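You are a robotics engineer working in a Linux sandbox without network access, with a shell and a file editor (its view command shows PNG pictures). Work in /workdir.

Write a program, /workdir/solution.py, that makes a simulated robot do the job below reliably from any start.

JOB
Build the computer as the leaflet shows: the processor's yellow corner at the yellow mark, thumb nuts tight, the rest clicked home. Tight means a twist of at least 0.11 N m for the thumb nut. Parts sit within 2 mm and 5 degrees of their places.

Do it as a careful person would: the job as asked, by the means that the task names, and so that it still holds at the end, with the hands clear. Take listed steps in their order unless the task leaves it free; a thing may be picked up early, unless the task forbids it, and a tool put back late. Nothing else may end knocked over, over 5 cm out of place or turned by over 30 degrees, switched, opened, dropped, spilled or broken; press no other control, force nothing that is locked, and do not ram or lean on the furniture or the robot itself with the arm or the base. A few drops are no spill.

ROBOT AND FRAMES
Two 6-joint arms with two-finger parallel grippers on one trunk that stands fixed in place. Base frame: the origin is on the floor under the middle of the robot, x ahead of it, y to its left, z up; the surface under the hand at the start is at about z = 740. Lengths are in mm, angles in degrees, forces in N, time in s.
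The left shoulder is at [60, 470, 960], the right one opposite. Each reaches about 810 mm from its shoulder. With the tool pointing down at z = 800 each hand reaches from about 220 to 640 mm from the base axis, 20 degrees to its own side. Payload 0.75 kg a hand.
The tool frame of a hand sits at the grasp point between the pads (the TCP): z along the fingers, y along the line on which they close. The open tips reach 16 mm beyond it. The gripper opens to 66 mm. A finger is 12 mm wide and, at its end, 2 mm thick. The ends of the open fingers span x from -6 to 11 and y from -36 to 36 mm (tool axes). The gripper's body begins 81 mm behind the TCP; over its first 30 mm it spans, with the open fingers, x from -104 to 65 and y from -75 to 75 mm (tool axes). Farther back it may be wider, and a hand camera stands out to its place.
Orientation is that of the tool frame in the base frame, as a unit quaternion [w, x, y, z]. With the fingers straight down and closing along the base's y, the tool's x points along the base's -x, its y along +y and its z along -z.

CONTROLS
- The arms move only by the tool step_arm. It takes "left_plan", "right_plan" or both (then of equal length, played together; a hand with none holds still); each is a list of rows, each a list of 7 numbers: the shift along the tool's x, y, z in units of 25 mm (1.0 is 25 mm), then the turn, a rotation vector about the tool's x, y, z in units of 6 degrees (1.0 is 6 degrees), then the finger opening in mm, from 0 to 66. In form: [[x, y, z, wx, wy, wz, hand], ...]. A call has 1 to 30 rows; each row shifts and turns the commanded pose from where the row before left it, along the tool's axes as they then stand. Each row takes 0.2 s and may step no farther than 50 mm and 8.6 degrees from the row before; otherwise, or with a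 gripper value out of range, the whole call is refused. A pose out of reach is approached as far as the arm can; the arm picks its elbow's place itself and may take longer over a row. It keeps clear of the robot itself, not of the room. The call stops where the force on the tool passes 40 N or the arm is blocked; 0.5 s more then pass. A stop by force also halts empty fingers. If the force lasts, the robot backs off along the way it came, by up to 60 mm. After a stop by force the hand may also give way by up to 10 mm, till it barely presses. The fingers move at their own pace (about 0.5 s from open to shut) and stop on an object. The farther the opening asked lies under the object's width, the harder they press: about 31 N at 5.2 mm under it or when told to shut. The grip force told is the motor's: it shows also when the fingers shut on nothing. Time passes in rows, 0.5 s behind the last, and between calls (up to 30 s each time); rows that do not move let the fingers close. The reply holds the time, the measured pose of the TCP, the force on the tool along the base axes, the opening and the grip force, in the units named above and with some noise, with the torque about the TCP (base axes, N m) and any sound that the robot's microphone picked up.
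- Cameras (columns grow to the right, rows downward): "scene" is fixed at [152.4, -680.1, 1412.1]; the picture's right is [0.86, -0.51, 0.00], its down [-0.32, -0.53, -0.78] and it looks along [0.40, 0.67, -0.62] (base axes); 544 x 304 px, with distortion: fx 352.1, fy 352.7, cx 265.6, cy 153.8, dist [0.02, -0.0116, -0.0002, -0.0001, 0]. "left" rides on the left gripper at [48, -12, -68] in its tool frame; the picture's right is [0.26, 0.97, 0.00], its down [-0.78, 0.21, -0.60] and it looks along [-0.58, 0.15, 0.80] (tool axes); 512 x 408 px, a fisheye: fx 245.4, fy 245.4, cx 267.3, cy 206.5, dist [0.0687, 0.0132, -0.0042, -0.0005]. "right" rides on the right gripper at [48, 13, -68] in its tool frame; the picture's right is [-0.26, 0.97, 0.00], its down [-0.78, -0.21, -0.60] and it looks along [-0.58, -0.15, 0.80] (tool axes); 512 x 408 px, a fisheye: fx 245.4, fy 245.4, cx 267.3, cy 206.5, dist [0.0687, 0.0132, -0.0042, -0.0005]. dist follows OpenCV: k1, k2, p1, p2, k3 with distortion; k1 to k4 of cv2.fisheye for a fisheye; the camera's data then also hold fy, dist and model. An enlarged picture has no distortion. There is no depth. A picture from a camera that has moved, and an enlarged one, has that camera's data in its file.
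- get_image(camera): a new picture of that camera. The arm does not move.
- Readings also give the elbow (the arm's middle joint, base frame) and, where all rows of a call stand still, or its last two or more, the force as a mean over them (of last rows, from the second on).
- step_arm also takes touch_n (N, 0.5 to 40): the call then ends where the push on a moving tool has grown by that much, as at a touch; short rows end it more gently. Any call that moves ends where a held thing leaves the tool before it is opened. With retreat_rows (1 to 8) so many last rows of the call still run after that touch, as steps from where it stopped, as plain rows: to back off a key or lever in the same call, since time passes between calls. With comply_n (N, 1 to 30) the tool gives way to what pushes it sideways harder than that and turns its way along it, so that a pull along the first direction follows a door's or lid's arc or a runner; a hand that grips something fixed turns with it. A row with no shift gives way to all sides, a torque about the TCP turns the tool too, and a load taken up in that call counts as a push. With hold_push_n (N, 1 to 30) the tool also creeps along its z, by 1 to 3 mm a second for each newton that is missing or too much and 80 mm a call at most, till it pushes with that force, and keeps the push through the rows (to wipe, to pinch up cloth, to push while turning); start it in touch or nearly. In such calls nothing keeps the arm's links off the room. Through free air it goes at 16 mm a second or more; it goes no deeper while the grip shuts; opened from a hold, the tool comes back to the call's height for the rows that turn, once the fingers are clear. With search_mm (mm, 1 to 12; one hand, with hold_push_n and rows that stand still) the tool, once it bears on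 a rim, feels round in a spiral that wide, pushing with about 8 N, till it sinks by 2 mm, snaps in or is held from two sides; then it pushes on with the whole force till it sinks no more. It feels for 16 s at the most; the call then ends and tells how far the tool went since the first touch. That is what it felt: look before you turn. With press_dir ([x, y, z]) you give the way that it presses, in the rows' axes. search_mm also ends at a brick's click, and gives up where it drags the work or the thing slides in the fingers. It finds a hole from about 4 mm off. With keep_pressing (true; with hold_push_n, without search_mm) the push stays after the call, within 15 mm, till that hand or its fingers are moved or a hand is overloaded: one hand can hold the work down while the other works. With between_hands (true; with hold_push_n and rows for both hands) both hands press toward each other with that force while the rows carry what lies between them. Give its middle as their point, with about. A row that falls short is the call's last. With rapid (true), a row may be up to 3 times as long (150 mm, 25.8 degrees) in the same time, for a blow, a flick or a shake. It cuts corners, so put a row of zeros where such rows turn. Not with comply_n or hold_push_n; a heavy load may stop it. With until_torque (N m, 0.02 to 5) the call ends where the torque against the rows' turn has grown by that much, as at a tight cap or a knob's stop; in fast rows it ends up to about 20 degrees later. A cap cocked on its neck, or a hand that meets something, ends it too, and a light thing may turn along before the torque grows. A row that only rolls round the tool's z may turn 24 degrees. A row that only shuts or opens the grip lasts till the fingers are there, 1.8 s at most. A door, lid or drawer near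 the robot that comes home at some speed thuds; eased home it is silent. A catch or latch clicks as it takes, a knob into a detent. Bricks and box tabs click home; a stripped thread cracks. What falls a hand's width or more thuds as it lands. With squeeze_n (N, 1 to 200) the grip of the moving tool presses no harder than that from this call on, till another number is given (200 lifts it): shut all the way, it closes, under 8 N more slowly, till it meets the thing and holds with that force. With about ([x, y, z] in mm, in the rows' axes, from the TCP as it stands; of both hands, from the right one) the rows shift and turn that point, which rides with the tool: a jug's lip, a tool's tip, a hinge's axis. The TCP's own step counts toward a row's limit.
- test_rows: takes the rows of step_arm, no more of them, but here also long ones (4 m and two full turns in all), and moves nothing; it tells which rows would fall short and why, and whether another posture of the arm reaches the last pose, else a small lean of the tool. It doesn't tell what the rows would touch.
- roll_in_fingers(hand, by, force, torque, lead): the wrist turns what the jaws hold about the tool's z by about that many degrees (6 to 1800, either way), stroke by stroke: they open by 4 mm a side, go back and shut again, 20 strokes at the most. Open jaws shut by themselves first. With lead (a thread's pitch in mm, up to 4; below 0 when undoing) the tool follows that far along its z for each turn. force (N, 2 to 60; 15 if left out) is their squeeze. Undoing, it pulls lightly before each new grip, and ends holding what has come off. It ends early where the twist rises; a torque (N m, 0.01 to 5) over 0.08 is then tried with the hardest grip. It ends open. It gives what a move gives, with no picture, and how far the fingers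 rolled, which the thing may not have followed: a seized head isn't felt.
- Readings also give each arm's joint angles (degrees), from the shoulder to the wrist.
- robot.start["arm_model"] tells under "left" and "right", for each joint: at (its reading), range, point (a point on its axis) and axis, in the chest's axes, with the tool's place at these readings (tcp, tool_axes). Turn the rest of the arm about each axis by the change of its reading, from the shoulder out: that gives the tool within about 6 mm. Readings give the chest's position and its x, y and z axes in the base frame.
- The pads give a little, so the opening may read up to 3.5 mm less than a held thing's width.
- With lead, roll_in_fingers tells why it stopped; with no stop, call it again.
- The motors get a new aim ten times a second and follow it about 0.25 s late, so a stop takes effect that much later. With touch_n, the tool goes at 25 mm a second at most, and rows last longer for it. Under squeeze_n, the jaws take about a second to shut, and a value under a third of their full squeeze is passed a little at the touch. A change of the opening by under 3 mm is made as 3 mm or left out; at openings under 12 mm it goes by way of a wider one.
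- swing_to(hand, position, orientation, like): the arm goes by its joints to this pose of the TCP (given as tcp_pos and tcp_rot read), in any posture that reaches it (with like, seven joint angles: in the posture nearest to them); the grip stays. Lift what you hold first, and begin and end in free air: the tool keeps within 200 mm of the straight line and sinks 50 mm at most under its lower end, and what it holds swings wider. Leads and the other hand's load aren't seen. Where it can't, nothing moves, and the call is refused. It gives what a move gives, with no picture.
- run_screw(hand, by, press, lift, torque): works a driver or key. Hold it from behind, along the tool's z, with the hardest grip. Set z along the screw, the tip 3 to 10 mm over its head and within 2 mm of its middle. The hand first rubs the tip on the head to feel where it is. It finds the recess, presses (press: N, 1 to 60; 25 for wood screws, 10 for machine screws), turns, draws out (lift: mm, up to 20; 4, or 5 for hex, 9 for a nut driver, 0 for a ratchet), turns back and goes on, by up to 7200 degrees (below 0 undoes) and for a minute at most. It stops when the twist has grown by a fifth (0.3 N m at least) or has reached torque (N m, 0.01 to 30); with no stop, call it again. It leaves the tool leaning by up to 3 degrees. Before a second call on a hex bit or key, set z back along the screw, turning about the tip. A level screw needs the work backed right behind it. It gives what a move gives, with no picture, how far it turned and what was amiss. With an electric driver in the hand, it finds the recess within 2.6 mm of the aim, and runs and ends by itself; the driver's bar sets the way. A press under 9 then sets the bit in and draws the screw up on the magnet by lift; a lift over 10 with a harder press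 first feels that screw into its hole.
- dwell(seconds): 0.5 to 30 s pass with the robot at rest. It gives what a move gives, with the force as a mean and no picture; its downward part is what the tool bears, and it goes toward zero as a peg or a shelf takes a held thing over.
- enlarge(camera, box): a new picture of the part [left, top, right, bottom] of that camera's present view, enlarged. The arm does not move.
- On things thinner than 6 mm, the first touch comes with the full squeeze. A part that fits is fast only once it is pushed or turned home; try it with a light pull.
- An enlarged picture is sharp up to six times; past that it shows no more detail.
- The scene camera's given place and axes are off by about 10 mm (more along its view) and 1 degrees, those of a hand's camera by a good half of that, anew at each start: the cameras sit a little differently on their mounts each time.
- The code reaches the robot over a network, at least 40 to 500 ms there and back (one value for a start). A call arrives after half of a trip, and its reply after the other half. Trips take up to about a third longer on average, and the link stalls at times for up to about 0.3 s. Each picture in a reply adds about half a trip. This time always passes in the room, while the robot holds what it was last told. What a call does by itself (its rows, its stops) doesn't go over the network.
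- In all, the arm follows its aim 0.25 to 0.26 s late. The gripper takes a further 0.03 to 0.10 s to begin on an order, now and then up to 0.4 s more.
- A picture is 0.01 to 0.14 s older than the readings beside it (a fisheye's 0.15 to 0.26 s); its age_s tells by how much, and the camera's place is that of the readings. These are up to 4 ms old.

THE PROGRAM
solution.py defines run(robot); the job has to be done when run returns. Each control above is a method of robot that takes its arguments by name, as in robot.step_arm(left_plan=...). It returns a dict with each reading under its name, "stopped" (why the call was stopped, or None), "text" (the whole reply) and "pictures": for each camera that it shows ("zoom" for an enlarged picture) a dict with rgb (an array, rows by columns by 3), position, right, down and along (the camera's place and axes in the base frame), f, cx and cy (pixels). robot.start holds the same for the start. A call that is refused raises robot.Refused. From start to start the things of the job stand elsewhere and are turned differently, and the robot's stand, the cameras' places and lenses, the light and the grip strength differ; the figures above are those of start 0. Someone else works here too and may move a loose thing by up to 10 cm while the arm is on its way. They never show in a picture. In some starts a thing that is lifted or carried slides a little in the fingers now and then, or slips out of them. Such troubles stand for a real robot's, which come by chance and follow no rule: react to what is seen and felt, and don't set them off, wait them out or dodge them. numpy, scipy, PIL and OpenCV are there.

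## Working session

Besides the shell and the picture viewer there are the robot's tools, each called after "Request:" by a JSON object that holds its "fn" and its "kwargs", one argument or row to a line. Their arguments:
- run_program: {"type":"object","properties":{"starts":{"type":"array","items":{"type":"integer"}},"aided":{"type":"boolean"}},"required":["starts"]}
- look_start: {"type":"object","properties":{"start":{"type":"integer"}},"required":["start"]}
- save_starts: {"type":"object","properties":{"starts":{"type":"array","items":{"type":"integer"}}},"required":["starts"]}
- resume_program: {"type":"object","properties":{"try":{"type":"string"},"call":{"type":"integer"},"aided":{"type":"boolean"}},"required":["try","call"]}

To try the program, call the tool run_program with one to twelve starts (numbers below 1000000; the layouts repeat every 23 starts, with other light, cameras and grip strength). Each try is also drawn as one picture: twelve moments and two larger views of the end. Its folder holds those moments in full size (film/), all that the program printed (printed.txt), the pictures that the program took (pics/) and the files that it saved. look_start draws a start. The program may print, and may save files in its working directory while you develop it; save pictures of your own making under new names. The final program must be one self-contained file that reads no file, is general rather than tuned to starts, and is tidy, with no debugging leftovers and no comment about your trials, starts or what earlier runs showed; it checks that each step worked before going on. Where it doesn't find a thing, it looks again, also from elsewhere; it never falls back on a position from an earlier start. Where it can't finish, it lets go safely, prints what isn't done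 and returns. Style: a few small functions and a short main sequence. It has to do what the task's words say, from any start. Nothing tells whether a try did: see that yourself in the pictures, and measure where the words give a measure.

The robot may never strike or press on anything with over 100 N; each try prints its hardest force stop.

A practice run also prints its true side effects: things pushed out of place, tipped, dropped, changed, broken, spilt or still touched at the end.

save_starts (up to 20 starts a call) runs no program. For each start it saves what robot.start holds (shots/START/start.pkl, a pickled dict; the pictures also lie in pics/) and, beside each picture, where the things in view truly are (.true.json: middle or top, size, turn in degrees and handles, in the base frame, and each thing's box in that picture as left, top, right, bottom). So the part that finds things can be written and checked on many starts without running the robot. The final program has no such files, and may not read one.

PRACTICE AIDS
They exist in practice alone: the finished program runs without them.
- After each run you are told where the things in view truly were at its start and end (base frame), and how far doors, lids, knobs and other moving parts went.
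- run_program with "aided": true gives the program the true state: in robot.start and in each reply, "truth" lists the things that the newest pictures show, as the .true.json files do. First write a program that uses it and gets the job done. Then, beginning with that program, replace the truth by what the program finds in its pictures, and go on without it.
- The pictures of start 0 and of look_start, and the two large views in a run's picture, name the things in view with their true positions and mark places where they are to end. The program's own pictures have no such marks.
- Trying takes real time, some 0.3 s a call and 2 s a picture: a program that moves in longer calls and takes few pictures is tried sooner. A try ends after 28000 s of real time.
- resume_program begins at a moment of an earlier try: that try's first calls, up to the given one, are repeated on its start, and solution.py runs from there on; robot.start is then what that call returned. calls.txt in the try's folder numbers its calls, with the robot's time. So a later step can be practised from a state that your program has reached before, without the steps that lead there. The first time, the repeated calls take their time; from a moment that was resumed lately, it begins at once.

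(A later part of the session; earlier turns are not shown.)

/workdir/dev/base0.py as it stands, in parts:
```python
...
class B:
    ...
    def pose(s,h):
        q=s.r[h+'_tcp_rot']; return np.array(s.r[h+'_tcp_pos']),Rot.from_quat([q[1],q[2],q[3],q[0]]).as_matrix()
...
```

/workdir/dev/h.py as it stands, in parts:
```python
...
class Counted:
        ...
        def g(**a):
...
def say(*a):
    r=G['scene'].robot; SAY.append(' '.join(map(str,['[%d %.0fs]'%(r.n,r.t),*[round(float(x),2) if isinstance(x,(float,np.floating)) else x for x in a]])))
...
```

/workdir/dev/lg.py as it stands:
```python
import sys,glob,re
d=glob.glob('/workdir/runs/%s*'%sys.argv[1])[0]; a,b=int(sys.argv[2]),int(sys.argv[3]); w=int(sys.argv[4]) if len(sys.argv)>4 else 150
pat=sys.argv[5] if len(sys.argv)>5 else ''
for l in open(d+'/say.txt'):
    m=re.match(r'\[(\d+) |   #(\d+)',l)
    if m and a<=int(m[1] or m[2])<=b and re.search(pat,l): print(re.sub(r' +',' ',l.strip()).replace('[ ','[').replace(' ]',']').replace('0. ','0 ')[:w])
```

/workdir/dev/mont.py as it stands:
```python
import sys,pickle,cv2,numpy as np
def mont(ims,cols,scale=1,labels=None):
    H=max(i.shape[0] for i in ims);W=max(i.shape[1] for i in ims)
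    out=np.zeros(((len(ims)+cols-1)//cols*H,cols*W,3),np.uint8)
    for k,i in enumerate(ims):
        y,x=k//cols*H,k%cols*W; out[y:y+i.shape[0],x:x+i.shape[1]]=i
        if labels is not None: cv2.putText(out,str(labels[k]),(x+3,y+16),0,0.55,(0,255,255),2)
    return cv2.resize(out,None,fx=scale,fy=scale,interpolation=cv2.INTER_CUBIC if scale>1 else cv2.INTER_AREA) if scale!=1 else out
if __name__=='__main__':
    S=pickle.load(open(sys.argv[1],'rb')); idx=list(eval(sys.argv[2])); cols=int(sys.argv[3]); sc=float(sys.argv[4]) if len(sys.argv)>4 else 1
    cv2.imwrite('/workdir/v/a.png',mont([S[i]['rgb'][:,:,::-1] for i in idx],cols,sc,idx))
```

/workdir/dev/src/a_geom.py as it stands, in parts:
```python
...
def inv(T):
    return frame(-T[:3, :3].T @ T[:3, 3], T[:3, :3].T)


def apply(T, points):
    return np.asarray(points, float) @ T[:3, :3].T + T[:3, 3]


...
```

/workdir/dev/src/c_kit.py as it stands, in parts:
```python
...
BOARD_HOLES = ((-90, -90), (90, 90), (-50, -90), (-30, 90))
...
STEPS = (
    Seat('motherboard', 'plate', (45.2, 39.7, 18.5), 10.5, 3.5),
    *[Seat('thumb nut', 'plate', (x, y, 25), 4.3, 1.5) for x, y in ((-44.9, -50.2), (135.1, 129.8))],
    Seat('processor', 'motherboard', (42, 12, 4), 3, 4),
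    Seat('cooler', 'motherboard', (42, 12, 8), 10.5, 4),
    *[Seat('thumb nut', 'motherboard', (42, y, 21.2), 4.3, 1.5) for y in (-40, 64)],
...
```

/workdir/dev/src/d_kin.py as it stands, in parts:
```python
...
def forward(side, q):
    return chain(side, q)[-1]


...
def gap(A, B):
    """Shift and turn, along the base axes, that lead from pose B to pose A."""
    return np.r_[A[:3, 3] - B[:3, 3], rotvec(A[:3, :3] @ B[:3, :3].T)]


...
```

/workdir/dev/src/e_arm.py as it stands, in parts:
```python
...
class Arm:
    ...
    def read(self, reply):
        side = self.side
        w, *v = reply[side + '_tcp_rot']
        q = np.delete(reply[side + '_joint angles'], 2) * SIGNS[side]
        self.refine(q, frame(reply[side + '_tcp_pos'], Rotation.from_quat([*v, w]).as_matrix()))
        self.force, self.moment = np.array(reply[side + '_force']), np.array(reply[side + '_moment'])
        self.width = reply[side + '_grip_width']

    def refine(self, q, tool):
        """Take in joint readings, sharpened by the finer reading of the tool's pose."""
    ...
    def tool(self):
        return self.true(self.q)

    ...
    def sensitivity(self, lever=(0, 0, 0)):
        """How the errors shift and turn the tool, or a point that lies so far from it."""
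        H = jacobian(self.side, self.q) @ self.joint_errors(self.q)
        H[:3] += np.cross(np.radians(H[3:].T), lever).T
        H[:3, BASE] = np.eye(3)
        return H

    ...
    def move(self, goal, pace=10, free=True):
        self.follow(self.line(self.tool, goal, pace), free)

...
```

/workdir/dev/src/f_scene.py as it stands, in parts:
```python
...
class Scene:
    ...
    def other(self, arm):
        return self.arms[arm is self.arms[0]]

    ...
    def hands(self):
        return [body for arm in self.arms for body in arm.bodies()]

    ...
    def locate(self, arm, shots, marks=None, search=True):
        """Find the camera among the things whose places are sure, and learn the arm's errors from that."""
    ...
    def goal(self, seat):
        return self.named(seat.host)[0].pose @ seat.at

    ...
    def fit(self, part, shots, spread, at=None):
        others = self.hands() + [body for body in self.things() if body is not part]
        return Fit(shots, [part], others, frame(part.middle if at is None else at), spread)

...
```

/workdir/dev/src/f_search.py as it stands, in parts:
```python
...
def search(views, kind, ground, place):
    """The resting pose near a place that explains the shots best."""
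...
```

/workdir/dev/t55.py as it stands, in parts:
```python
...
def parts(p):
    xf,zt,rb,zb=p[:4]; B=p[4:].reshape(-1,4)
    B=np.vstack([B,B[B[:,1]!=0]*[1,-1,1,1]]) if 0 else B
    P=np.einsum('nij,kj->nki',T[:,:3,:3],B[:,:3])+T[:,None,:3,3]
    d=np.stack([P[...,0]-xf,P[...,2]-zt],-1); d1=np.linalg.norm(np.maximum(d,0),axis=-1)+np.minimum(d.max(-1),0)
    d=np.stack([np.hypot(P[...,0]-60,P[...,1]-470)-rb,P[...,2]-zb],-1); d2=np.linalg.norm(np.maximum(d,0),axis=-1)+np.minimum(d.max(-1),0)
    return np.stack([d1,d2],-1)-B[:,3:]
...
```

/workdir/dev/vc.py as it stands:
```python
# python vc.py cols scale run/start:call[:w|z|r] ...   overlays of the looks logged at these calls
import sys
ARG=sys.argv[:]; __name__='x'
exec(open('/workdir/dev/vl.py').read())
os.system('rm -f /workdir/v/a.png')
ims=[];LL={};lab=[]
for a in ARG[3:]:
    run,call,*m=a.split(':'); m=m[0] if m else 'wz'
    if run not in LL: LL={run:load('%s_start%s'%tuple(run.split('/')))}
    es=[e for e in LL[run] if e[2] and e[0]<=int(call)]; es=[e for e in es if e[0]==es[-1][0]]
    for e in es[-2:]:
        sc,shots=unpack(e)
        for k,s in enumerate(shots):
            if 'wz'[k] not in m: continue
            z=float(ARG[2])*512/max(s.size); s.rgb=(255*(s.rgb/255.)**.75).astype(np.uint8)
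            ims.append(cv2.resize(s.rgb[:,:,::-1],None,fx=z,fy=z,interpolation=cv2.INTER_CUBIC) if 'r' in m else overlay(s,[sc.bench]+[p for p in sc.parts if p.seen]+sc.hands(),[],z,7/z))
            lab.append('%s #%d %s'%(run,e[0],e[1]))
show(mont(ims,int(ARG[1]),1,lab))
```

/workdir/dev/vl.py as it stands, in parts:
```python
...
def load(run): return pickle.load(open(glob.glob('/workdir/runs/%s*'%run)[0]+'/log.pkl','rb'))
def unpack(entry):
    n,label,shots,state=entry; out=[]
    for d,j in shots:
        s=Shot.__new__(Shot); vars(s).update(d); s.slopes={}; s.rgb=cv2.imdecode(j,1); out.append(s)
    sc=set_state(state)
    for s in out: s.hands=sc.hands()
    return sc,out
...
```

```bash
cd /workdir/runs; for s in 162 163 164 165 166 168 169 171 175 178 181 183; do echo == $s; grep -m3 -E 'INSTALL motherboard|gripped|lifted' 042_start$s/say.txt | cut -c1-150; done; grep -E 'INSTALL motherboard|lifted' 042_start163/say.txt | cut -c1-150
```

```text
== 162
[32 63s] INSTALL motherboard left 0.23 [ 11.21  88.1   24.76   0.   160.     0.  ] 20.0 12.459886870288962
[50 104s] gripped 23.6 [ 0.05 -0.07  0.64  0.07 -0.08  0.1 ] [-1.5 -1.3  4.2]
[54 107s] lifted True 23.6 [-0.3  -0.09  0.93  0.1  -0.02  0.06] [ 0.5  0.2 -3.7]
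== 163
[34 63s] INSTALL motherboard left 0.42 [  5.24  88.1   22.52 175.73  -0.    38.96] 25.0 7.623368455516996
[52 116s] gripped 23.5 [-0.33  0.16 -0.35 -0.    0.1   0.17] [-4.2  1.3  1.8]
[56 120s] lifted True 23.5 [-0.53 -0.01 -0.23  0.    0.05  0.08] [ 0.1 -0.7 -5.3]
== 164
[32 58s] INSTALL motherboard left 0.21 [ 12.12  88.1   24.51   0.   165.     0.  ] 15.0 10.242729022989316
[52 109s] gripped 23.8 [ 0.6  -0.01  1.25 -0.13  0.11 -0.12] [-0.2  0.6 -0.4]
[56 113s] lifted True 23.8 [ 0.82  0.04  1.05 -0.14  0.06 -0.11] [ 0.6 -0.2 -4.4]
== 165
[33 65s] INSTALL motherboard left 0.19 [  6.71  88.1   23.06 178.46  -0.    23.49] 15.0 11.92461436564286
[54 118s] gripped 23.5 [-0.86 -0.1   0.23 -0.18  0.16  0.19] [ 2.5 -0.8 -0.2]
[58 122s] lifted True 23.5 [-0.66 -0.04  0.41 -0.14  0.18  0.11] [-0.9 -0.4 -4.6]
== 166
[33 73s] INSTALL motherboard left 0.39 [  5.24  88.1   22.52 175.73  -0.    38.96] 25.0 8.387768508729444
[51 130s] gripped 23.8 [ 0.24 -0.27  0.78  0.02 -0.14  0.03] [-2.2  1.2  0.9]
[55 134s] lifted True 23.8 [ 0.04 -0.07  1.41 -0.02 -0.17  0.05] [ 0.5  0.1 -4.5]
== 168
[34 58s] INSTALL motherboard left 1.05 [  6.14  88.1   23.62   0.   130.     0.  ] 50.0 6.409351040729575
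[52 110s] gripped 23.8 [-0.19 -0.34  0.64  0.09  0.21 -0.49] [ 0.1 -0.4 -0.2]
[55 114s] lifted True 23.8 [-0.67 -0.07  0.74  0.31  0.06 -0.21] [ 1.2 -0.9 -5.4]
== 169
[32 58s] INSTALL motherboard left 0.12 [ 13.02  88.1   24.13   0.   170.     0.  ] 10.0 13.114885367748528
[50 108s] gripped 23.6 [-0.72  0.15 -0.42 -0.02  0.2   0.06] [ 0.5 -0.6  3.8]
[54 111s] lifted True 23.6 [-0.98  0.04 -1.09 -0.03  0.3   0.04] [ 0.3 -0.6 -4.1]
== 171
[33 54s] INSTALL motherboard left 0.19 [ 12.12  88.1   24.51   0.   165.     0.  ] 15.0 11.109753015819408
[52 97s] gripped 23.7 [-1.03 -0.33 -0.21  0.13  0.19  0.41] [-0.6  0.7  4.5]
[56 100s] lifted True 23.7 [-1.14 -0.17  0.92  0.04  0.34  0.34] [ 0.6 -0.1 -5. ]
== 175
[32 59s] INSTALL motherboard left 0.22 [ 12.12  88.1   24.51   0.   165.     0.  ] 15.0 9.48829019293649
[52 108s] gripped 23.7 [-0.11  0.32  0.07  0.11  0.15  0.63] [ 0.2 -0.1  2.6]
[56 111s] lifted True 23.7 [-0.54 -0.12  0.36  0.11  0.21  0.66] [ 0.2 -0.1 -4.6]
== 178
[33 68s] INSTALL motherboard left 1.22 [ -3.09  88.1   24.12   0.   135.     0.  ] 45.0 5.348139895261205
[51 127s] gripped 23.7 [ 0.66 -0.    0.67 -0.02 -0.4   0.33] [-3.2  2.7  3.1]
[55 130s] lifted True 23.7 [ 1.09  0.05  0.37  0.01 -0.46  0.34] [ 2.2 -0.9 -5. ]
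== 181
[32 60s] INSTALL motherboard left 0.18 [ 12.12  88.1   24.51   0.   165.     0.  ] 15.0 11.681584437695399
[50 110s] gripped 23.6 [-0.15 -0.31  0.84  0.07 -0.09 -0.01] [ 0.9 -1.1  3.2]
[54 114s] lifted True 23.6 [-0.45 -0.07  1.03  0.07 -0.    0.01] [ 0.2 -0.5 -4.2]
== 183
[33 68s] INSTALL motherboard left 0.02 [ 14.8  88.1  23.    0.  180.    0. ] 0.0 15.382813992425746
[54 128s] gripped 23.7 [-0.21  0.01  0.41  0.03  0.13 -0.01] [0.4 1.2 1.6]
[58 131s] lifted True 23.7 [-0.35 -0.1   0.93  0.04  0.16  0.13] [ 1.1 -0.5 -5.1]
[34 63s] INSTALL motherboard left 0.42 [  5.24  88.1   22.52 175.73  -0.    38.96] 25.0 7.623368455516996
[56 120s] lifted True 23.5 [-0.53 -0.01 -0.23  0.    0.05  0.08] [ 0.1 -0.7 -5.3]
[495 579s] INSTALL motherboard left 0.45 [  4.58  88.1   22.09 173.87  -0.    46.59] 30.0 9.959660291711167
[535 642s] INSTALL motherboard left 0.45 [  4.58  88.1   22.09 173.87  -0.    46.59] 30.0 9.93928645262914
[559 676s] lifted True 23.5 [ 0.88 -0.05  0.73  0.02 -0.32 -0.05] [-0.4  0.3 -5.1]
[782 998s] INSTALL motherboard left 0.41 [  4.58  88.1   22.09 173.87  -0.    46.59] 30.0 9.96217448230096
[806 1033s] lifted True 23.5 [ 0.18 -0.03  0.52 -0.03 -0.01 -0.21] [ 0.1  0.  -5.6]
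[1273 1526s] INSTALL motherboard left 0.44 [  4.58  88.1   22.09 173.87  -0.    46.59] 30.0 8.742166464654616
[1296 1559s] lifted True 23.5 [-0.65 -0.02 -0.22  0.04  0.15 -0.05] [-0.5  0.2 -5.6]
[1729 2024s] INSTALL motherboard left 0.49 [  3.97  88.1   21.55 171.67  -0.    54.13] 35.0 10.098198197121846
[1752 2058s] lifted True 23.5 [-0.54 -0.01  0.27 -0.22  0.2   0.06] [ 0.3  0.3 -5. ]
```

```bash
cd /workdir/dev; python lg.py 042_start163 56 135 190 | head -30;  python lg.py 042_start183 58 110 190 | head -14; grep -E ' (5[6-9]|6[0-9]) ' /workdir/runs/042_start163/calls.txt | cut -c1-200 | head; grep -E 'sight' /workdir/runs/042_start163/say.txt | awk '{print $1,$(NF-5),$(NF-4),$(NF-3),$(NF-2),$(NF-1),$NF}' | awk 'NR%6==0' | head -30
```

```text
[56 120s] lifted True 23.5 [-0.53 -0.01 -0.23 0 0.05 0.08] [0.1 -0.7 -5.3]
[65 134s] sight False [False, True] [3.67 -2.23 35. -0.44 -1.1 0.21] [-0.53 0 -0.23 0 0.05 0.]
[70 145s] settled False [-7.05 -5.65 -2.22 -0.06 0.64 -0.16]
[76 148s] sight True [False, True] [-9.14 -5.55 17.06 -0.07 15.51 1.2] [0.47 -0.42 -0.53 0.06 -14.83 -1.4]
[81 159s] settled False [-4.32 -4.45 -0.12 -0.27 0.29 -0.28]
[87 162s] sight True [False, True] [-8.68 -3.61 15.58 0.94 7.8 -1.61] [1.17 -0.6 -0.25 -0.89 -22.38 0.12]
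[92 171s] settled False [1.88 2.09 -1.09 0.18 0.07 0.17]
[98 174s] sight True [True, True] [0.35 1.82 14.68 0.1 1.65 0.14] [1.23 -0.49 -0.05 -0.86 -23.9 -0.04]
[100 178s] settled True [-0.65 -0.09 -0.03 0.2 0.03 -0.25]
[108 185s] peck 0 [0.49 -1.12 9.17 -1.38 -1.65 -0.21] [-1. -0.5 1.5]
[126 202s] peck 1 [0.04 -1.79 8.96 -1.81 -2.64 1.17] [-0.5 1.9 0.8]
[58 131s] lifted True 23.7 [-0.35 -0.1 0.93 0.04 0.16 0.13] [1.1 -0.5 -5.1]
[67 147s] sight True [np.False_, np.True_] [-4.73 -3.01 31.5 0.6 19.31 1.36] [-0.76 0.21 2.32 -0.84 -18.98 -1.45]
[72 160s] settled False [-3.87 -4.42 -1.58 -0.18 0.32 -0.02]
[78 164s] sight True [True, True] [-7.4 -2.85 14.89 0.34 3.33 -1.29] [0.21 -0.83 1.58 -1.12 -22.03 -0.14]
[83 173s] settled False [2.43 0.15 1.42 0.03 -0.33 0.06]
[89 177s] sight True [True, True] [2.19 0.21 17.16 0.03 0.09 0.04] [0.57 -0.79 1.51 -1.11 -22.46 -0.09]
[91 181s] settled True [0.71 -0.06 0.9 0.1 0.07 -0.1]
[97 185s] sight True [True, True] [0.07 0 16.38 0.16 0.08 -0.12] [0.97 -0.79 1.64 -1.16 -22.46 -0.07]
[110 201s] peck 0 [2.04 -0.86 9.95 -0.83 -1.37 0.02] [1.2 0.1 0.8]
[168 -0.29 0.33 -0.39 -23.99 -0.1 ]
[386 1.7 -0.04 2.88 -0.32 -23.59 -0.21]
[895 2.75 -1.17 2.7 -0.14 -24.77 -0.23]
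[1036 3.12 0.53 4.38 -0.16 -24.76 -0.29]
[1128 2.41 0.01 3.7 -0.42 -24.45 0.28]
[1338 1.34 0.12 0.97 -0.64 -23.01 0.16]
[1552 0.12 1.06 -0.06 -23.28 -0.3 ]
```

```bash
cd /workdir/dev; python vc.py 3 0.9 042/163:56:w 042/163:65:w 042/163:98:w 042/183:67:w; head -c 600 /workdir/runs/042_start163/calls.txt; ls /workdir/runs/042_start163; for s in 162 163 164 165 166 168 169 171 175 178 181 183; do grep -E 'gripped' /workdir/runs/042_start$s/say.txt | awk '{printf "%s ",$4}' | cut -c1-120; echo; done
```

```text
1 4.3 s swing_to
2 7.2 s step_arm
3 8.3 s dwell
4 8.5 s get_image
5 9.9 s swing_to
6 14.0 s step_arm
7 15.1 s dwell
8 15.3 s get_image
9 16.8 s swing_to
10 23.4 s step_arm
11 24.3 s step_arm
12 25.5 s dwell
13 25.6 s get_image
14 27.0 s swing_to
15 30.7 s step_arm
16 31.9 s dwell
17 32.1 s get_image
18 33.5 s swing_to
19 35.6 s step_arm
20 36.7 s dwell
21 36.9 s get_image
22 38.2 s swing_to
23 42.3 s step_arm
24 43.5 s dwell
25 43.9 s get_image
26 45.3 s swing_to
27 52.0 s step_arm
28 53.0 s step_arm
29 54.2 s dwell
30 54.4 s get_image
31 55.8 s swing_to
32 61.4 s step_arm
33 62.6 s dwell
34 6calls.txt
ck.pkl
film
film.png
log.pkl
pics
printed.txt
say.txt
solution.py
23.6 15.6 16.3 16.2 36.3 54.3 54.3 54.3 54.4 54.3 54.3 20.8 20.8 15.8 5.8 5.8 11.2 16.5 22.3 5.8 

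23.5 23.5 23.5 23.5 23.5 23.5 

23.8 15.7 16.5 16.5 16.5 36.5 51.9 0.0 0.0 0.0 0.0 0.0 0.0 16.2 20.9 20.9 49.0 27.8 5.8 5.8 11.3 16.8 22.6 6.1 6.1 

23.5 15.6 16.3 16.3 36.2 51.6 16.3 16.3 20.9 48.7 15.6 15.6 6.0 6.0 11.3 16.6 6.0 

23.8 15.5 16.2 16.6 36.4 51.5 16.6 16.6 5.8 5.8 11.2 16.6 22.3 6.1 

23.8 15.6 27.7 16.4 16.4 36.3 51.5 51.5 16.4 16.4 20.7 20.7 48.8 5.9 5.9 11.3 16.8 5.9 5.9 

23.6 16.4 0.0 13.0 27.5 5.9 5.9 11.2 16.6 22.3 5.9 5.9 

23.7 15.7 16.3 16.6 36.2 51.5 16.3 16.6 49.0 15.7 5.8 5.8 11.2 16.6 22.4 5.8 

23.7 15.7 15.7 16.3 16.3 36.3 51.5 0.0 0.0 0.0 21.0 20.8 48.8 15.7 5.8 5.8 11.0 16.6 5.9 5.9 

23.7 23.7 27.4 16.6 16.6 36.3 51.4 51.4 16.3 16.3 20.7 48.8 5.9 5.9 11.1 22.6 5.9 

23.6 23.6 15.6 0.0 0.0 0.0 16.2 36.2 51.6 0.0 16.3 0.0 0.0 0.0 16.3 20.9 20.9 49.0 49.0 15.6 5.9 5.9 11.2 16.6 22.4 5.9 

23.7 16.4 16.4 16.6 36.4 51.7 16.4 20.8 48.9 26.8 6.0 6.0 11.2 16.6 22.4 6.0 
```

View /workdir/v/a.png

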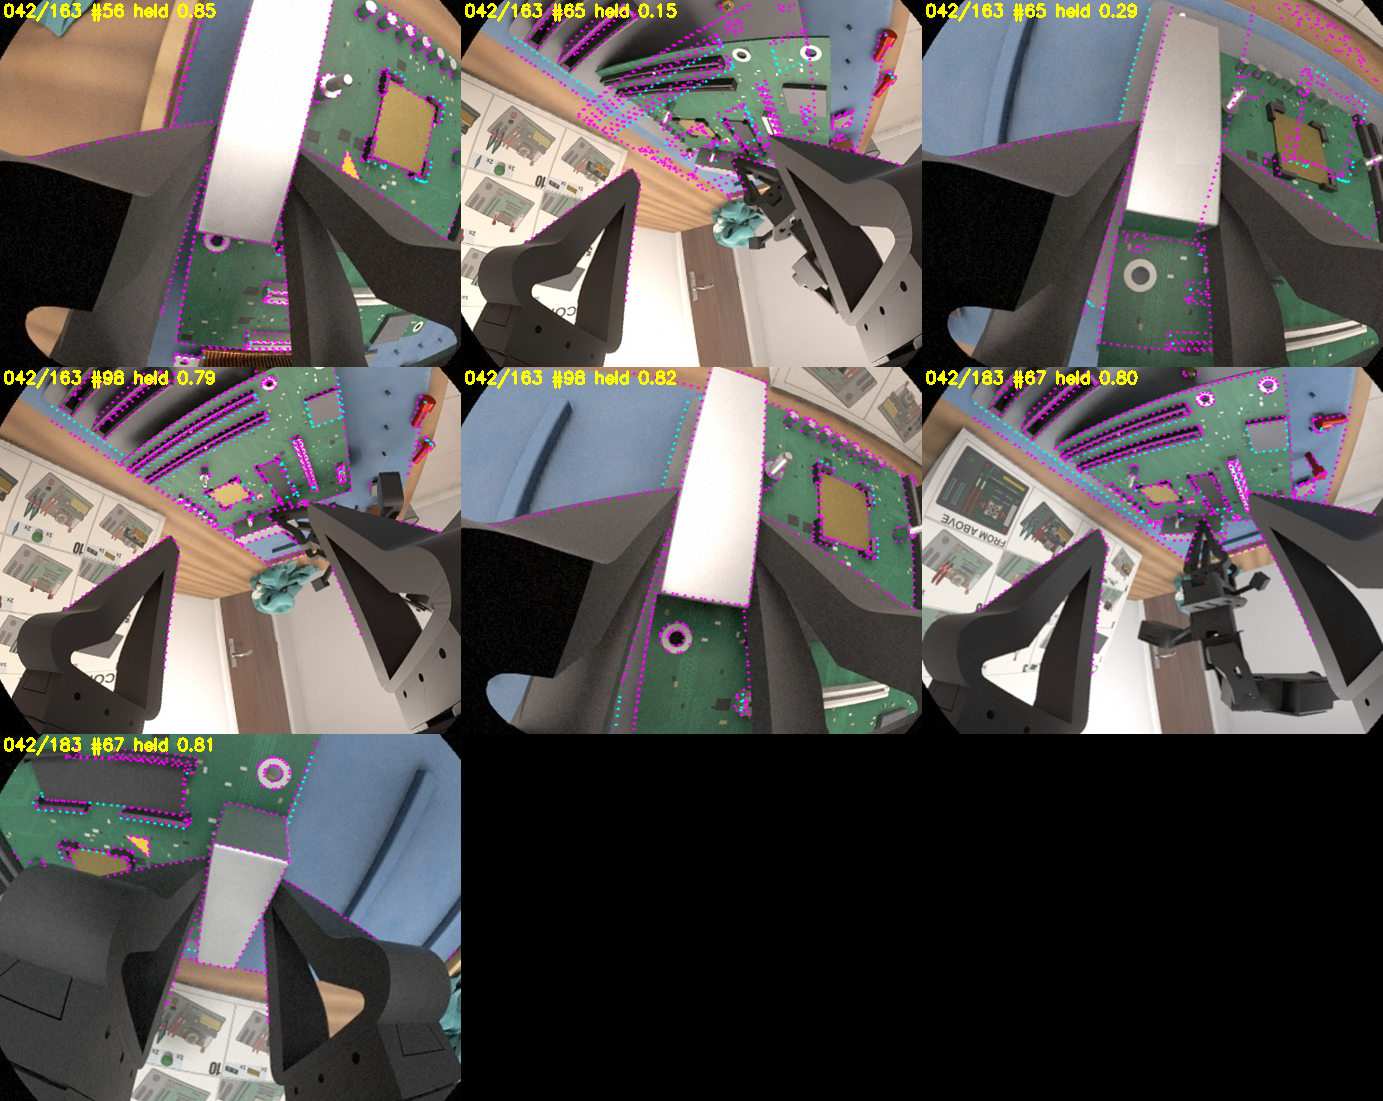

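```bash
cd /workdir/dev; cat > t61.py <<'E'
import glob,re,sys,collections,numpy as np
for d in sorted(glob.glob('/workdir/runs/%s*'%sys.argv[1])):
    name=None; out=[]
    for l in open(d+'/say.txt'):
        m=re.search(r'\[(\d+) .*INSTALL (.*?) (left|right) ',l)
        if m: name=m.group(2); at=m.group(1); gs=[]
        m=re.search(r'\] (sight|lifted) (True|False).*\[([^\[\]]*)\]$',l.strip())
        if m and m.group(1)=='sight': gs.append(np.array(m.group(3).split(),float))
        if name and ('] DONE' in l or 'TROUBLE ' in l):
            if gs and (np.linalg.norm(gs[-1][:3])>4 or np.linalg.norm(gs[-1][3:])>5): out.append('%s@%s%s '%(name.split()[0],at,'' if 'DONE' in l else '!')+'>'.join('(%.0f,%.0f,%.0f|%.0f)'%(*g[:3],np.linalg.norm(g[3:])) for g in (gs[0],gs[min(1,len(gs)-1)],gs[-1])))
            if 'slipped out' in l: out.append('OUT '+name)
            name=None
    print(d[-3:],'; '.join(out))
E
python t61.py 042
```

```text
162 
163 motherboard@34! (-1,0,-0|0)>(0,-0,-1|15)>(2,-0,3|24); OUT motherboard; motherboard@535! (0,-0,1|34)>(0,-0,1|34)>(0,-0,1|34); motherboard@782! (0,0,1|0)>(1,-0,0|15)>(3,0,4|24); motherboard@1273! (-1,0,-0|0)>(1,-0,0|14)>(1,0,1|23); motherboard@1729! (-1,0,1|32)>(-1,0,1|32)>(-1,0,1|32)
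164 thumb@938 (-4,-0,2|1)>(-4,0,2|1)>(-4,-0,3|1)
165 sound@1282! (0,-4,6|9)>(0,-4,8|11)>(-1,-5,12|21)
166 graphics@1333 (0,2,3|0)>(0,3,3|0)>(0,3,3|0)
168 motherboard@34 (-2,1,7|1)>(-4,-1,3|1)>(-2,0,7|2); OUT cooler; fan@1213 (2,-0,1|0)>(1,0,0|0)>(2,-0,0|5); sound@1488 (1,1,18|3)>(0,1,18|3)>(0,1,18|3); graphics@1586 (1,1,5|4)>(0,2,8|4)>(0,2,7|4); drive@1935 (1,-0,11|2)>(1,-0,10|1)>(1,-0,10|1)
169 
171 fan@923 (0,0,5|3)>(0,1,4|3)>(0,1,4|3); sound@1183! (0,-4,1|1)>(0,-4,1|3)>(1,-1,5|12); graphics@1467 (1,-2,12|3)>(0,-1,13|3)>(0,-1,13|3)
175 thumb@301 (1,-0,1|0)>(1,-0,1|0)>(1,-0,2|8)
178 
181 thumb@824! (-1,-0,-0|13)>(-1,-0,-0|13)>(-1,-0,-0|13); OUT fan; OUT sound card
183 motherboard@33 (-1,0,2|19)>(0,-1,2|22)>(1,-1,2|24); memory@1667! (0,-0,1|2)>(-0,-0,0|2)>(-41,-0,-5|44)
```

```bash
cd /workdir/dev; cat lib.py | head -30; cat > t62.py <<'E'
import sys
ARG=sys.argv[:]; __name__='x'
exec(open('/workdir/dev/vl.py').read())
for run in ARG[1:]:
    L=load('042_start'+run); out=0
    es=[e for e in L if e[1].startswith('held')]
    for a,b in zip(es,es[1:]):
        if a[0]!=b[0] or float(b[1][5:])<0.55 or float(a[1][5:])<0.55: continue
        sc,s1=unpack(a); sc,s2=unpack(b); arm=[x for x in sc.arms if x.held]
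        if not arm or arm[0].held is not sc.parts[1]: break
        arm=arm[0]
        if np.linalg.norm(s2[0].pose[:3,3]-(arm.tool@arm.eye)[:3,3])>5: continue
        p=sc.parts[1]; goal=sc.goal(STEPS[0]); holes=np.c_[BOARD_HOLES[:2],[0,0]]; r=[]
        for s in (s1,s2):
            for x in s: x.hands=sc.hands()
            f=sc.fit(p,s,np.array([1.5,1.5,1.5,.7,.7,.7])); P=f.move@p.pose
            r.append(np.r_[(apply(P,holes)-apply(goal,holes))[:,:2].ravel(),gap(P,goal)[2]])
        H=arm.sensitivity(p.middle-arm.tool[:3,3]); w=sc.other(arm); Hw=w.sensitivity(p.middle-w.tool[:3,3])
        print(run,a[0],'watch',r[0].round(1),'own',r[1].round(1),'fused',np.r_[(apply(p.pose,holes)-apply(goal,holes))[:,:2].ravel(),gap(p.pose,goal)[2]].round(1),np.sqrt(np.diag(H@arm.doubt@H.T)).round(1),np.sqrt(np.diag(Hw@w.doubt@Hw.T))[:3].round(1))
        out+=1
        if out>(9 if run in('163','183') else 3): break
E
python t62.py 163 183 168 162 178 181 2>&1 | cut -c1-220
```

```text
# loads the solution's modules for offline work
import glob,pickle,sys,time,os,json
for f in sorted(glob.glob('/workdir/dev/src/*.py')): exec(compile(open(f).read(),f,'exec'),globals())
sys.path.insert(0,'/workdir/dev')
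from mont import mont
np.set_printoptions(precision=2,suppress=True,linewidth=200)
_t=open('/workdir/dev/dv.py').read(); exec(_t[_t.index('def overlay'):])
class Fake:
    def __init__(s,n): s.start=pickle.load(open(f'/workdir/shots/{n}/start.pkl','rb'))
OFF={2:(50,0),9:(50,0),19:(50,0),5:(0,-50),16:(0,-50),21:(0,-50),7:(50,-50),8:(0,50),18:(0,50),17:(0,-100),22:(0,100)}
163 76 watch [ -3.6  -9.1 -13.3  -6.   18.9] own [ -4.7  -8.1 -15.5  -4.   16.3] fused [ -4.   -7.4 -14.3  -3.7  17.1] [1.1 1.1 1.8 0.2 0.2 0.2] [0.3 0.2 0.4]
163 87 watch [-10.7  -2.8  -6.8  -8.3  17.6] own [-10.5  -2.1  -7.4  -6.4  14.6] fused [-10.4  -1.1  -6.9  -6.1  15.6] [1.1 1.1 1.8 0.2 0.2 0.2] [0.3 0.2 0.4]
163 98 watch [ 0.5 -0.4  0.2 -0.1 16.7] own [ 0.3  1.  -0.4  1.6 13.9] fused [ 0.6  1.6  0.1  2.  14.7] [0.5 0.5 0.4 0.2 0.1 0.1] [0.3 0.2 0.4]
163 158 watch [-0.3 -0.1 -0.6  0.2 17.1] own [ 0.7  1.2  0.   1.9 15.1] fused [ 0.4  1.6 -0.1  2.1 15.5] [0.5 0.4 0.4 0.2 0.1 0.1] [0.3 0.2 0.4]
163 168 watch [-0.8 -1.  -0.1 -1.7 17.6] own [ 0.3  0.9  1.   0.2 15.4] fused [ 0.   1.2  0.7  0.5 15.7] [0.5 0.4 0.4 0.2 0.1 0.1] [0.3 0.2 0.4]
163 218 watch [ 1.1 -2.1  0.2 -1.2 17.6] own [ 0.7  0.3  0.3  0.8 14.9] fused [ 1.2  0.4  0.4  1.1 15.4] [0.5 0.4 0.4 0.2 0.1 0.1] [0.3 0.2 0.4]
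163 270 watch [ 0.3 -2.3 -0.  -2.1 18.3] own [ 0.1 -0.1  0.1 -0.1 15. ] fused [ 0.4  0.4  0.3  0.6 15.7] [0.5 0.5 0.4 0.2 0.1 0.1] [0.3 0.2 0.4]
163 277 watch [-0.9 -3.  -0.5 -3.4 19.1] own [-1.1 -0.8 -0.3 -1.6 16.6] fused [-0.8 -0.6 -0.2 -1.2 17. ] [0.6 0.6 0.7 0.2 0.1 0.2] [0.3 0.2 0.4]
163 320 watch [-1.4 -1.7 -1.2 -1.9 14.2] own [-1.6  1.1 -0.6  0.1 11.4] fused [-1.2  1.1 -0.6  0.5 11.9] [0.5 0.4 0.4 0.2 0.1 0.1] [0.3 0.2 0.4]
163 327 watch [-0.  -2.6 -0.5 -2.1 18. ] own [ 0.1 -0.2  0.4 -0.6 15.7] fused [ 0.3 -0.1  0.2 -0.1 16.1] [0.6 0.6 0.7 0.2 0.1 0.2] [0.3 0.2 0.4]
183 67 watch [  2.3  -6.4 -12.2  -1.5  32.1] own [  2.   -4.7 -12.   -0.5  32. ] fused [  2.3  -5.2 -11.8  -0.8  31.5] [1.1 1.  1.3 0.2 0.2 0.2] [0.5 0.3 0.6]
183 78 watch [-9.6 -2.  -6.2 -5.8 15.9] own [-8.6 -1.4 -4.8 -5.5 14.2] fused [-9.3 -0.8 -5.5 -4.9 14.9] [0.8 0.5 0.4 0.1 0.1 0.2] [0.4 0.2 0.5]
183 89 watch [ 1.7 -1.4  1.2 -0.9 18.1] own [ 3.  -0.3  3.1 -0.5 16.7] fused [ 2.3  0.1  2.1  0.3 17.2] [0.5 0.4 0.4 0.1 0.1 0.1] [0.3 0.2 0.5]
183 97 watch [-0.9 -1.  -1.  -0.9 16.5] own [ 1.  -0.3  1.7 -0.9 16.1] fused [-0.1  0.2  0.3 -0.2 16.4] [0.5 0.4 0.4 0.1 0.1 0.1] [0.3 0.2 0.5]
183 157 watch [-0.3  0.5 -0.6  0.8 16. ] own [ 1.1  1.5  2.1  0.4 15.6] fused [ 0.2  1.8  0.7  1.3 15.8] [0.5 0.4 0.4 0.1 0.1 0.1] [0.3 0.2 0.4]
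183 164 watch [-0.2 -1.4 -1.6 -0.  15. ] own [ 1.5  0.   1.4  0.2 14.7] fused [ 0.6  0.2 -0.1  0.9 14.7] [0.5 0.4 0.4 0.1 0.1 0.1] [0.3 0.2 0.4]
183 210 watch [ 1.4 -3.3 -0.1 -1.8 19.4] own [ 3.8 -0.7  4.3 -1.3 18. ] fused [ 2.4 -0.3  2.2 -0.1 18.3] [0.5 0.5 0.4 0.1 0.1 0.2] [0.3 0.2 0.4]
183 311 watch [-1.  -0.5 -2.   0.6 12.9] own [ 0.4  1.4  1.4  0.5 13.2] fused [-0.4  1.3 -0.3  1.1 13. ] [0.5 0.4 0.4 0.1 0.1 0.1] [0.3 0.2 0.4]
183 319 watch [-0.1 -2.3 -0.8 -1.6 17.4] own [ 0.4  0.   1.6 -1.2 16.2] fused [ 0.1 -0.   0.5 -0.4 16.4] [0.5 0.4 0.3 0.1 0.1 0.1] [0.3 0.2 0.4]
183 339 watch [-0.6 -0.3  0.1 -1.   1.3] own [ 1.   2.   3.9 -0.9  0.6] fused [0.1 2.1 2.1 0.1 0.6] [0.5 0.4 0.4 0.1 0.1 0.1] [0.3 0.2 0.4]
168 63 watch [ 1.4 -2.1  1.8 -2.5 21. ] own [-0.2 -1.   0.4 -1.6 20.4] fused [ 1.1 -1.8  1.5 -2.1 20.4] [1.2 1.3 1.9 0.3 0.2 0.2] [0.5 0.3 0.5]
168 80 watch [ 0.4  2.6  0.2  2.8 13.6] own [-4.   0.4 -2.6 -1.  13.7] fused [-1.4 -0.2 -1.2 -0.4 14.5] [1.  0.8 1.5 0.2 0.2 0.2] [0.3 0.2 0.4]
168 136 watch [ 0.8 -0.2 -1.3  1.7 11.3] own [-2.1 -0.6 -3.6  0.7 10.6] fused [-0.2 -1.1 -2.2  0.6 11. ] [1.2 1.2 1.7 0.3 0.2 0.2] [0.3 0.2 0.4]
168 145 watch [ 1.   2.   0.3  2.7 14.3] own [-1.5  1.3 -1.9  1.6 13.8] fused [ 0.   0.9 -0.6  1.5 14.1] [1.2 1.2 1.7 0.3 0.2 0.2] [0.3 0.2 0.4]
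162 63 watch [-2.  -1.6 -0.  -3.6 25.2] own [-2.2 -0.9 -0.9 -2.2 26.2] fused [-1.8 -1.5 -0.1 -3.2 25.2] [0.7 0.4 0.5 0.1 0.2 0.2] [0.3 0.2 0.4]
162 74 watch [ 0.6 -0.1  0.2  0.3 18.2] own [-0.2  2.3 -1.2  3.3 17.1] fused [ 0.5  1.7 -0.2  2.4 16.5] [0.6 0.3 0.4 0.1 0.1 0.1] [0.3 0.2 0.3]
162 82 watch [ 0.2 -1.1  0.1 -0.9 15.3] own [-0.7  2.7 -1.1  3.1 14.7] fused [ 0.2  1.4 -0.   1.7 13.4] [0.5 0.3 0.4 0.1 0.1 0.1] [0.3 0.3 0.4]
162 91 watch [ 0.8 -2.3  1.1 -2.6 17.7] own [ 0.2  2.4 -0.2  2.8 16.8] fused [ 1.1  1.   1.   1.1 15.3] [0.6 0.3 0.4 0.1 0.1 0.1] [0.4 0.3 0.5]
178 64 watch [-0.5 -3.3 -0.5 -3.4 24.9] own [-1.8 -2.4 -2.  -2.2 25.7] fused [-0.6 -3.3 -0.7 -3.2 25. ] [1.1 1.1 1.8 0.2 0.2 0.2] [0.4 0.3 0.4]
178 143 watch [ 1.8 -0.5  1.7 -0.5 25. ] own [-0.3 -0.4 -0.7 -0.  25.2] fused [ 1.3 -1.2  1.1 -1.  24.9] [1.1 1.  1.7 0.2 0.2 0.2] [0.3 0.2 0.4]
178 151 watch [ 0.3  0.4  0.6  0.1 14.3] own [-2.3  0.7 -2.3  0.7 14.2] fused [-0.3 -0.2 -0.1 -0.3 14. ] [1.1 1.  1.7 0.2 0.2 0.2] [0.3 0.2 0.4]
178 196 watch [-0.7 -0.2 -0.6 -0.3  0.8] own [-0.3  3.6 -1.4  4.8  0.8] fused [ 0.2  2.2 -0.2  2.6 -0.3] [0.8 0.3 0.4 0.1 0.1 0.1] [0.3 0.2 0.4]
181 63 watch [-0.5 -2.6 -0.  -3.  25.2] own [-0.9 -1.6 -0.6 -2.  24.9] fused [-0.6 -1.8 -0.2 -2.3 24.6] [1.  0.5 1.3 0.2 0.2 0.2] [0.4 0.3 0.4]
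181 138 watch [ 3.   0.5  1.1  2.3 26. ] own [ 1.6 -0.3 -0.7  1.9 25.1] fused [ 2.2  0.   0.1  2.1 25.5] [1.1 1.  1.4 0.2 0.2 0.2] [0.3 0.2 0.4]
181 146 watch [-0.6  0.3  0.8 -1.1 16.8] own [-1.1  0.2 -0.5 -0.4 15.3] fused [-0.9  0.7  0.  -0.3 15.7] [0.6 0.5 0.4 0.1 0.1 0.1] [0.3 0.2 0.4]
181 178 watch [-0.5  0.2  0.4 -0.7  0.6] own [-0.7 -0.3 -0.4 -0.5 -0.5] fused [-0.7  0.3 -0.2 -0.3 -0.1] [0.5 0.4 0.4 0.1 0.1 0.1] [0.3 0.2 0.3]
```

```bash
cd /workdir/dev; cat > t63.py <<'E'
import sys
ARG=sys.argv[:]; __name__='x'
exec(open('/workdir/dev/vl.py').read())
for run in ARG[1:]:
    L=load('042_start'+run); out=0
    es=[e for e in L if e[1].startswith('held')]
    mem=[(a.errors,a.doubt,a.q) for a in unpack(es[0])[0].arms]; done=set()
    for a,b in zip(es,es[1:]):
        if a[0]!=b[0] or float(b[1][5:])<0.55 or float(a[1][5:])<0.55 or a[0] in done: continue
        sc,s1=unpack(a); sc,s2=unpack(b); arm=[x for x in sc.arms if x.held]
        if not arm or arm[0].held is not sc.parts[1]: break
        arm=arm[0]; w=sc.other(arm)
        if np.linalg.norm(s2[0].pose[:3,3]-(arm.tool@arm.eye)[:3,3])>5: continue
        done.add(a[0])
        p=sc.parts[1]; arm.grasp.pose=inv(p.pose)@arm.tool
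        for x,m in zip(sc.arms,mem):
            q=x.q; x.errors,x.doubt,x.q=m
            for _ in range(3): x.refine(q,forward(x.side,q))
        p.pose=arm.tool@inv(arm.grasp.pose)
        fl=[]
        for x,s in ((arm,s2),(w,s1)):
            for y in s: y.pose=x.tool@x.eye
            f=sc.locate(x,s[:1]); s[1].pose=s[0].pose; fl+=[int(f),int(sc.locate(x,s,search=False))]
        mem=[(x.errors,x.doubt,x.q) for x in sc.arms]
        goal=sc.goal(STEPS[0]); holes=np.c_[BOARD_HOLES[:2],[0,0]]; r=[]
        for s in (s1,s2):
            f=sc.fit(p,s,np.array([2.5,2.5,2.5,1,1,1])); P=f.move@p.pose
            r.append(np.r_[(apply(P,holes)-apply(goal,holes))[:,:2].ravel(),gap(P,goal)[2]])
        H=arm.sensitivity(p.middle-arm.tool[:3,3]); Hw=w.sensitivity(p.middle-w.tool[:3,3])
        print(run,a[0],fl,'watch',r[0].round(1),'own',r[1].round(1),np.sqrt(np.diag(H@arm.doubt@H.T))[:3].round(1),np.sqrt(np.diag(Hw@w.doubt@Hw.T))[:3].round(1))
        out+=1
        if out>(9 if run in('183') else 5): break
E
python t63.py 163 183 168 162 178 181 2>&1 | cut -c1-220
```

```text
163 76 [0, 1, 1, 1] watch [ -3.7  -9.3 -13.7  -5.9  18.4] own [ -3.9  -8.  -14.7  -3.9  17.8] [0.7 0.4 0.8] [0.3 0.2 0.3]
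163 87 [1, 1, 1, 1] watch [-10.7  -2.9  -6.8  -8.2  17.3] own [-10.7  -2.   -7.3  -6.7  16.4] [0.4 0.4 0.5] [0.3 0.2 0.3]
163 98 [0, 1, 1, 1] watch [ 0.5 -0.4  0.2 -0.1 16.6] own [ 1.4  0.9  0.4  1.8 16. ] [0.4 0.4 0.3] [0.3 0.2 0.4]
163 158 [0, 1, 1, 1] watch [-0.4 -0.1 -0.6  0.2 17.2] own [ 1.   1.   0.5  1.5 17.2] [0.4 0.4 0.3] [0.3 0.2 0.4]
163 168 [0, 1, 1, 1] watch [-0.9 -1.1 -0.2 -1.8 17.8] own [ 0.6  0.6  1.5 -0.3 17.5] [0.4 0.4 0.3] [0.3 0.2 0.4]
163 218 [0, 1, 1, 1] watch [ 0.6 -2.3 -0.4 -1.3 18.2] own [ 1.9  0.4  1.3  1.  17.3] [0.4 0.4 0.3] [0.3 0.2 0.4]
183 67 [0, 1, 1, 1] watch [  2.4  -6.2 -11.9  -1.6  31.9] own [  2.2  -4.3 -11.8  -0.2  32.7] [0.7 0.5 0.4] [0.3 0.2 0.3]
183 78 [0, 1, 1, 1] watch [-9.2 -1.6 -5.  -6.1 15.7] own [-8.7 -1.2 -4.8 -5.4 14.4] [0.5 0.5 0.4] [0.3 0.2 0.3]
183 89 [0, 1, 1, 1] watch [ 2.4 -0.6  3.2 -1.3 17.4] own [ 2.8 -0.2  3.  -0.4 16.8] [0.5 0.4 0.3] [0.3 0.2 0.4]
183 97 [0, 1, 1, 1] watch [-0.4 -0.1  0.9 -1.3 16.3] own [ 0.9 -0.2  1.6 -0.9 16.2] [0.5 0.4 0.3] [0.3 0.2 0.4]
183 157 [0, 1, 1, 1] watch [ 0.5  1.6  2.   0.1 15.6] own [ 0.9  1.6  1.9  0.5 15.6] [0.5 0.4 0.3] [0.3 0.2 0.4]
183 164 [0, 1, 1, 1] watch [ 0.6 -0.   1.2 -0.6 14.6] own [ 1.4  0.   1.2  0.2 14.7] [0.5 0.4 0.3] [0.3 0.2 0.4]
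183 210 [0, 1, 1, 1] watch [ 2.2 -1.9  2.8 -2.5 18.9] own [ 3.7 -0.8  4.2 -1.2 18. ] [0.5 0.4 0.4] [0.3 0.2 0.4]
183 311 [0, 1, 1, 1] watch [-0.2  1.5  1.2  0.1 12. ] own [ 0.5  1.5  1.3  0.7 13.2] [0.5 0.4 0.3] [0.2 0.2 0.3]
183 319 [0, 1, 1, 1] watch [ 0.7 -0.5  2.4 -2.2 16.9] own [ 0.3  0.1  1.5 -1.1 16.3] [0.5 0.4 0.3] [0.2 0.2 0.3]
183 339 [0, 1, 1, 1] watch [ 0.6  1.6  3.8 -1.7  0.6] own [ 0.9  2.1  3.8 -0.9  0.6] [0.5 0.3 0.4] [0.3 0.2 0.3]
Traceback (most recent call last):
  File "/workdir/dev/t63.py", line 23, in <module>
    f=sc.locate(x,s[:1]); s[1].pose=s[0].pose; fl+=[int(f),int(sc.locate(x,s,search=False))]
                          ~^^^
IndexError: list index out of range
```

```bash
cd /workdir/dev; python lg.py 042_start165 1282 1335 170 'sight|lifted|peck'; python lg.py 042_start183 1667 1800 170 'sight|lifted|peck|INST'; python vc.py 4 0.7 042/165:1314:z 042/165:1314:zr 042/171:1238:z 042/183:1800:z
```

```text
[1306 2617s] lifted True 11.0 [0.08 -5.49 0.81 -1.36 -0.03 0.13] [0.1 -0.1 -1.8]
[1315 2630s] sight True [True, True] [-1.35 9.95 15.22 7.92 0.06 -0.69] [0.36 -4.36 6.35 -8.85 -0.08 0.58]
[1324 2641s] sight True [True, True] [0.58 2.85 7.85 2.61 -0.39 -0.64] [0.45 -3.65 7.81 -11.41 0.31 0.78]
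[1334 2651s] sight True [True, True] [-0.13 11.22 9.15 9.39 0.98 0.92] [-0.51 -5.06 11.73 -20.69 -0.28 -0.2]
[1667 3137s] INSTALL memory stick right 3.75 [-37.42 0 38.09 173.87 -0 46.59] 30.0 4.129133026644297
[1691 3173s] lifted False 6.0 [0.26 0 0.27 -0 0.08 -0.] [0.5 -0.3 -1.8]
[1700 3187s] sight True [True, True] [1.04 1.62 19.5 -1.21 -1.13 0.45] [0.18 -0.2 1.09 1.49 0.65 -0.4]
[1707 3195s] sight True [True, True] [1.05 -0.11 13.11 0.53 -0.77 -0.15] [-0.05 -0.04 0.28 1.01 1.12 -0.5]
[1715 3204s] sight True [True, True] [38.96 4.54 -4.51 0.89 -3.29 -0.95] [-36.12 -1.59 17.19 0.07 4.66 0.43]
[1723 3217s] sight True [True, True] [2.87 1.33 14.89 1.45 -3.35 -0.35] [-36.84 -1.35 16.6 -0.69 8. 0.57]
[1735 3234s] peck 0 [0.34 0.34 0 0.37 0.22 -0.3] [2.1 1.4 -0.5]
[1746 3247s] sight True [True, True] [-2.61 -2.84 2.51 3.81 -11.36 -2.39] [-39.16 -1.64 10.15 -0.74 25.81 0.3]
[1752 3260s] peck 1 [-14.48 -18.15 -6.66 0.64 -0.54 -0.07] [-3.1 -3. -0.2]
[1762 3273s] sight True [True, True] [-34.23 -31.64 -15.55 0.06 0.04 -0.56] [-39.2 0.81 -2.24 0.34 32.55 0.27]
[1767 3284s] peck 2 [-26.26 -31.09 -1.52 0.59 -0.39 -0.28] [-2.2 -1.9 0.]
[1777 3296s] sight True [True, True] [-47.05 -37.92 -13.36 1.32 -0.3 0.06] [-39.32 0.7 -4.01 0.11 39.25 -0.49]
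[1783 3309s] peck 3 [-42.78 -42.36 -3.95 0.7 -0.34 -0.01] [-3.5 0.2 2.7]
[1793 3322s] sight True [True, True] [-52.4 -49.39 -13.43 2.27 0.16 -0.76] [-40.61 0.76 -4.67 0.05 43.94 -0.66]
[1800 3334s] sight False [True, True] [-52.09 -52. 9.41 0.16 -0.29 -0.65] [-40.61 -0 -4.67 0 43.94 -0.]
```

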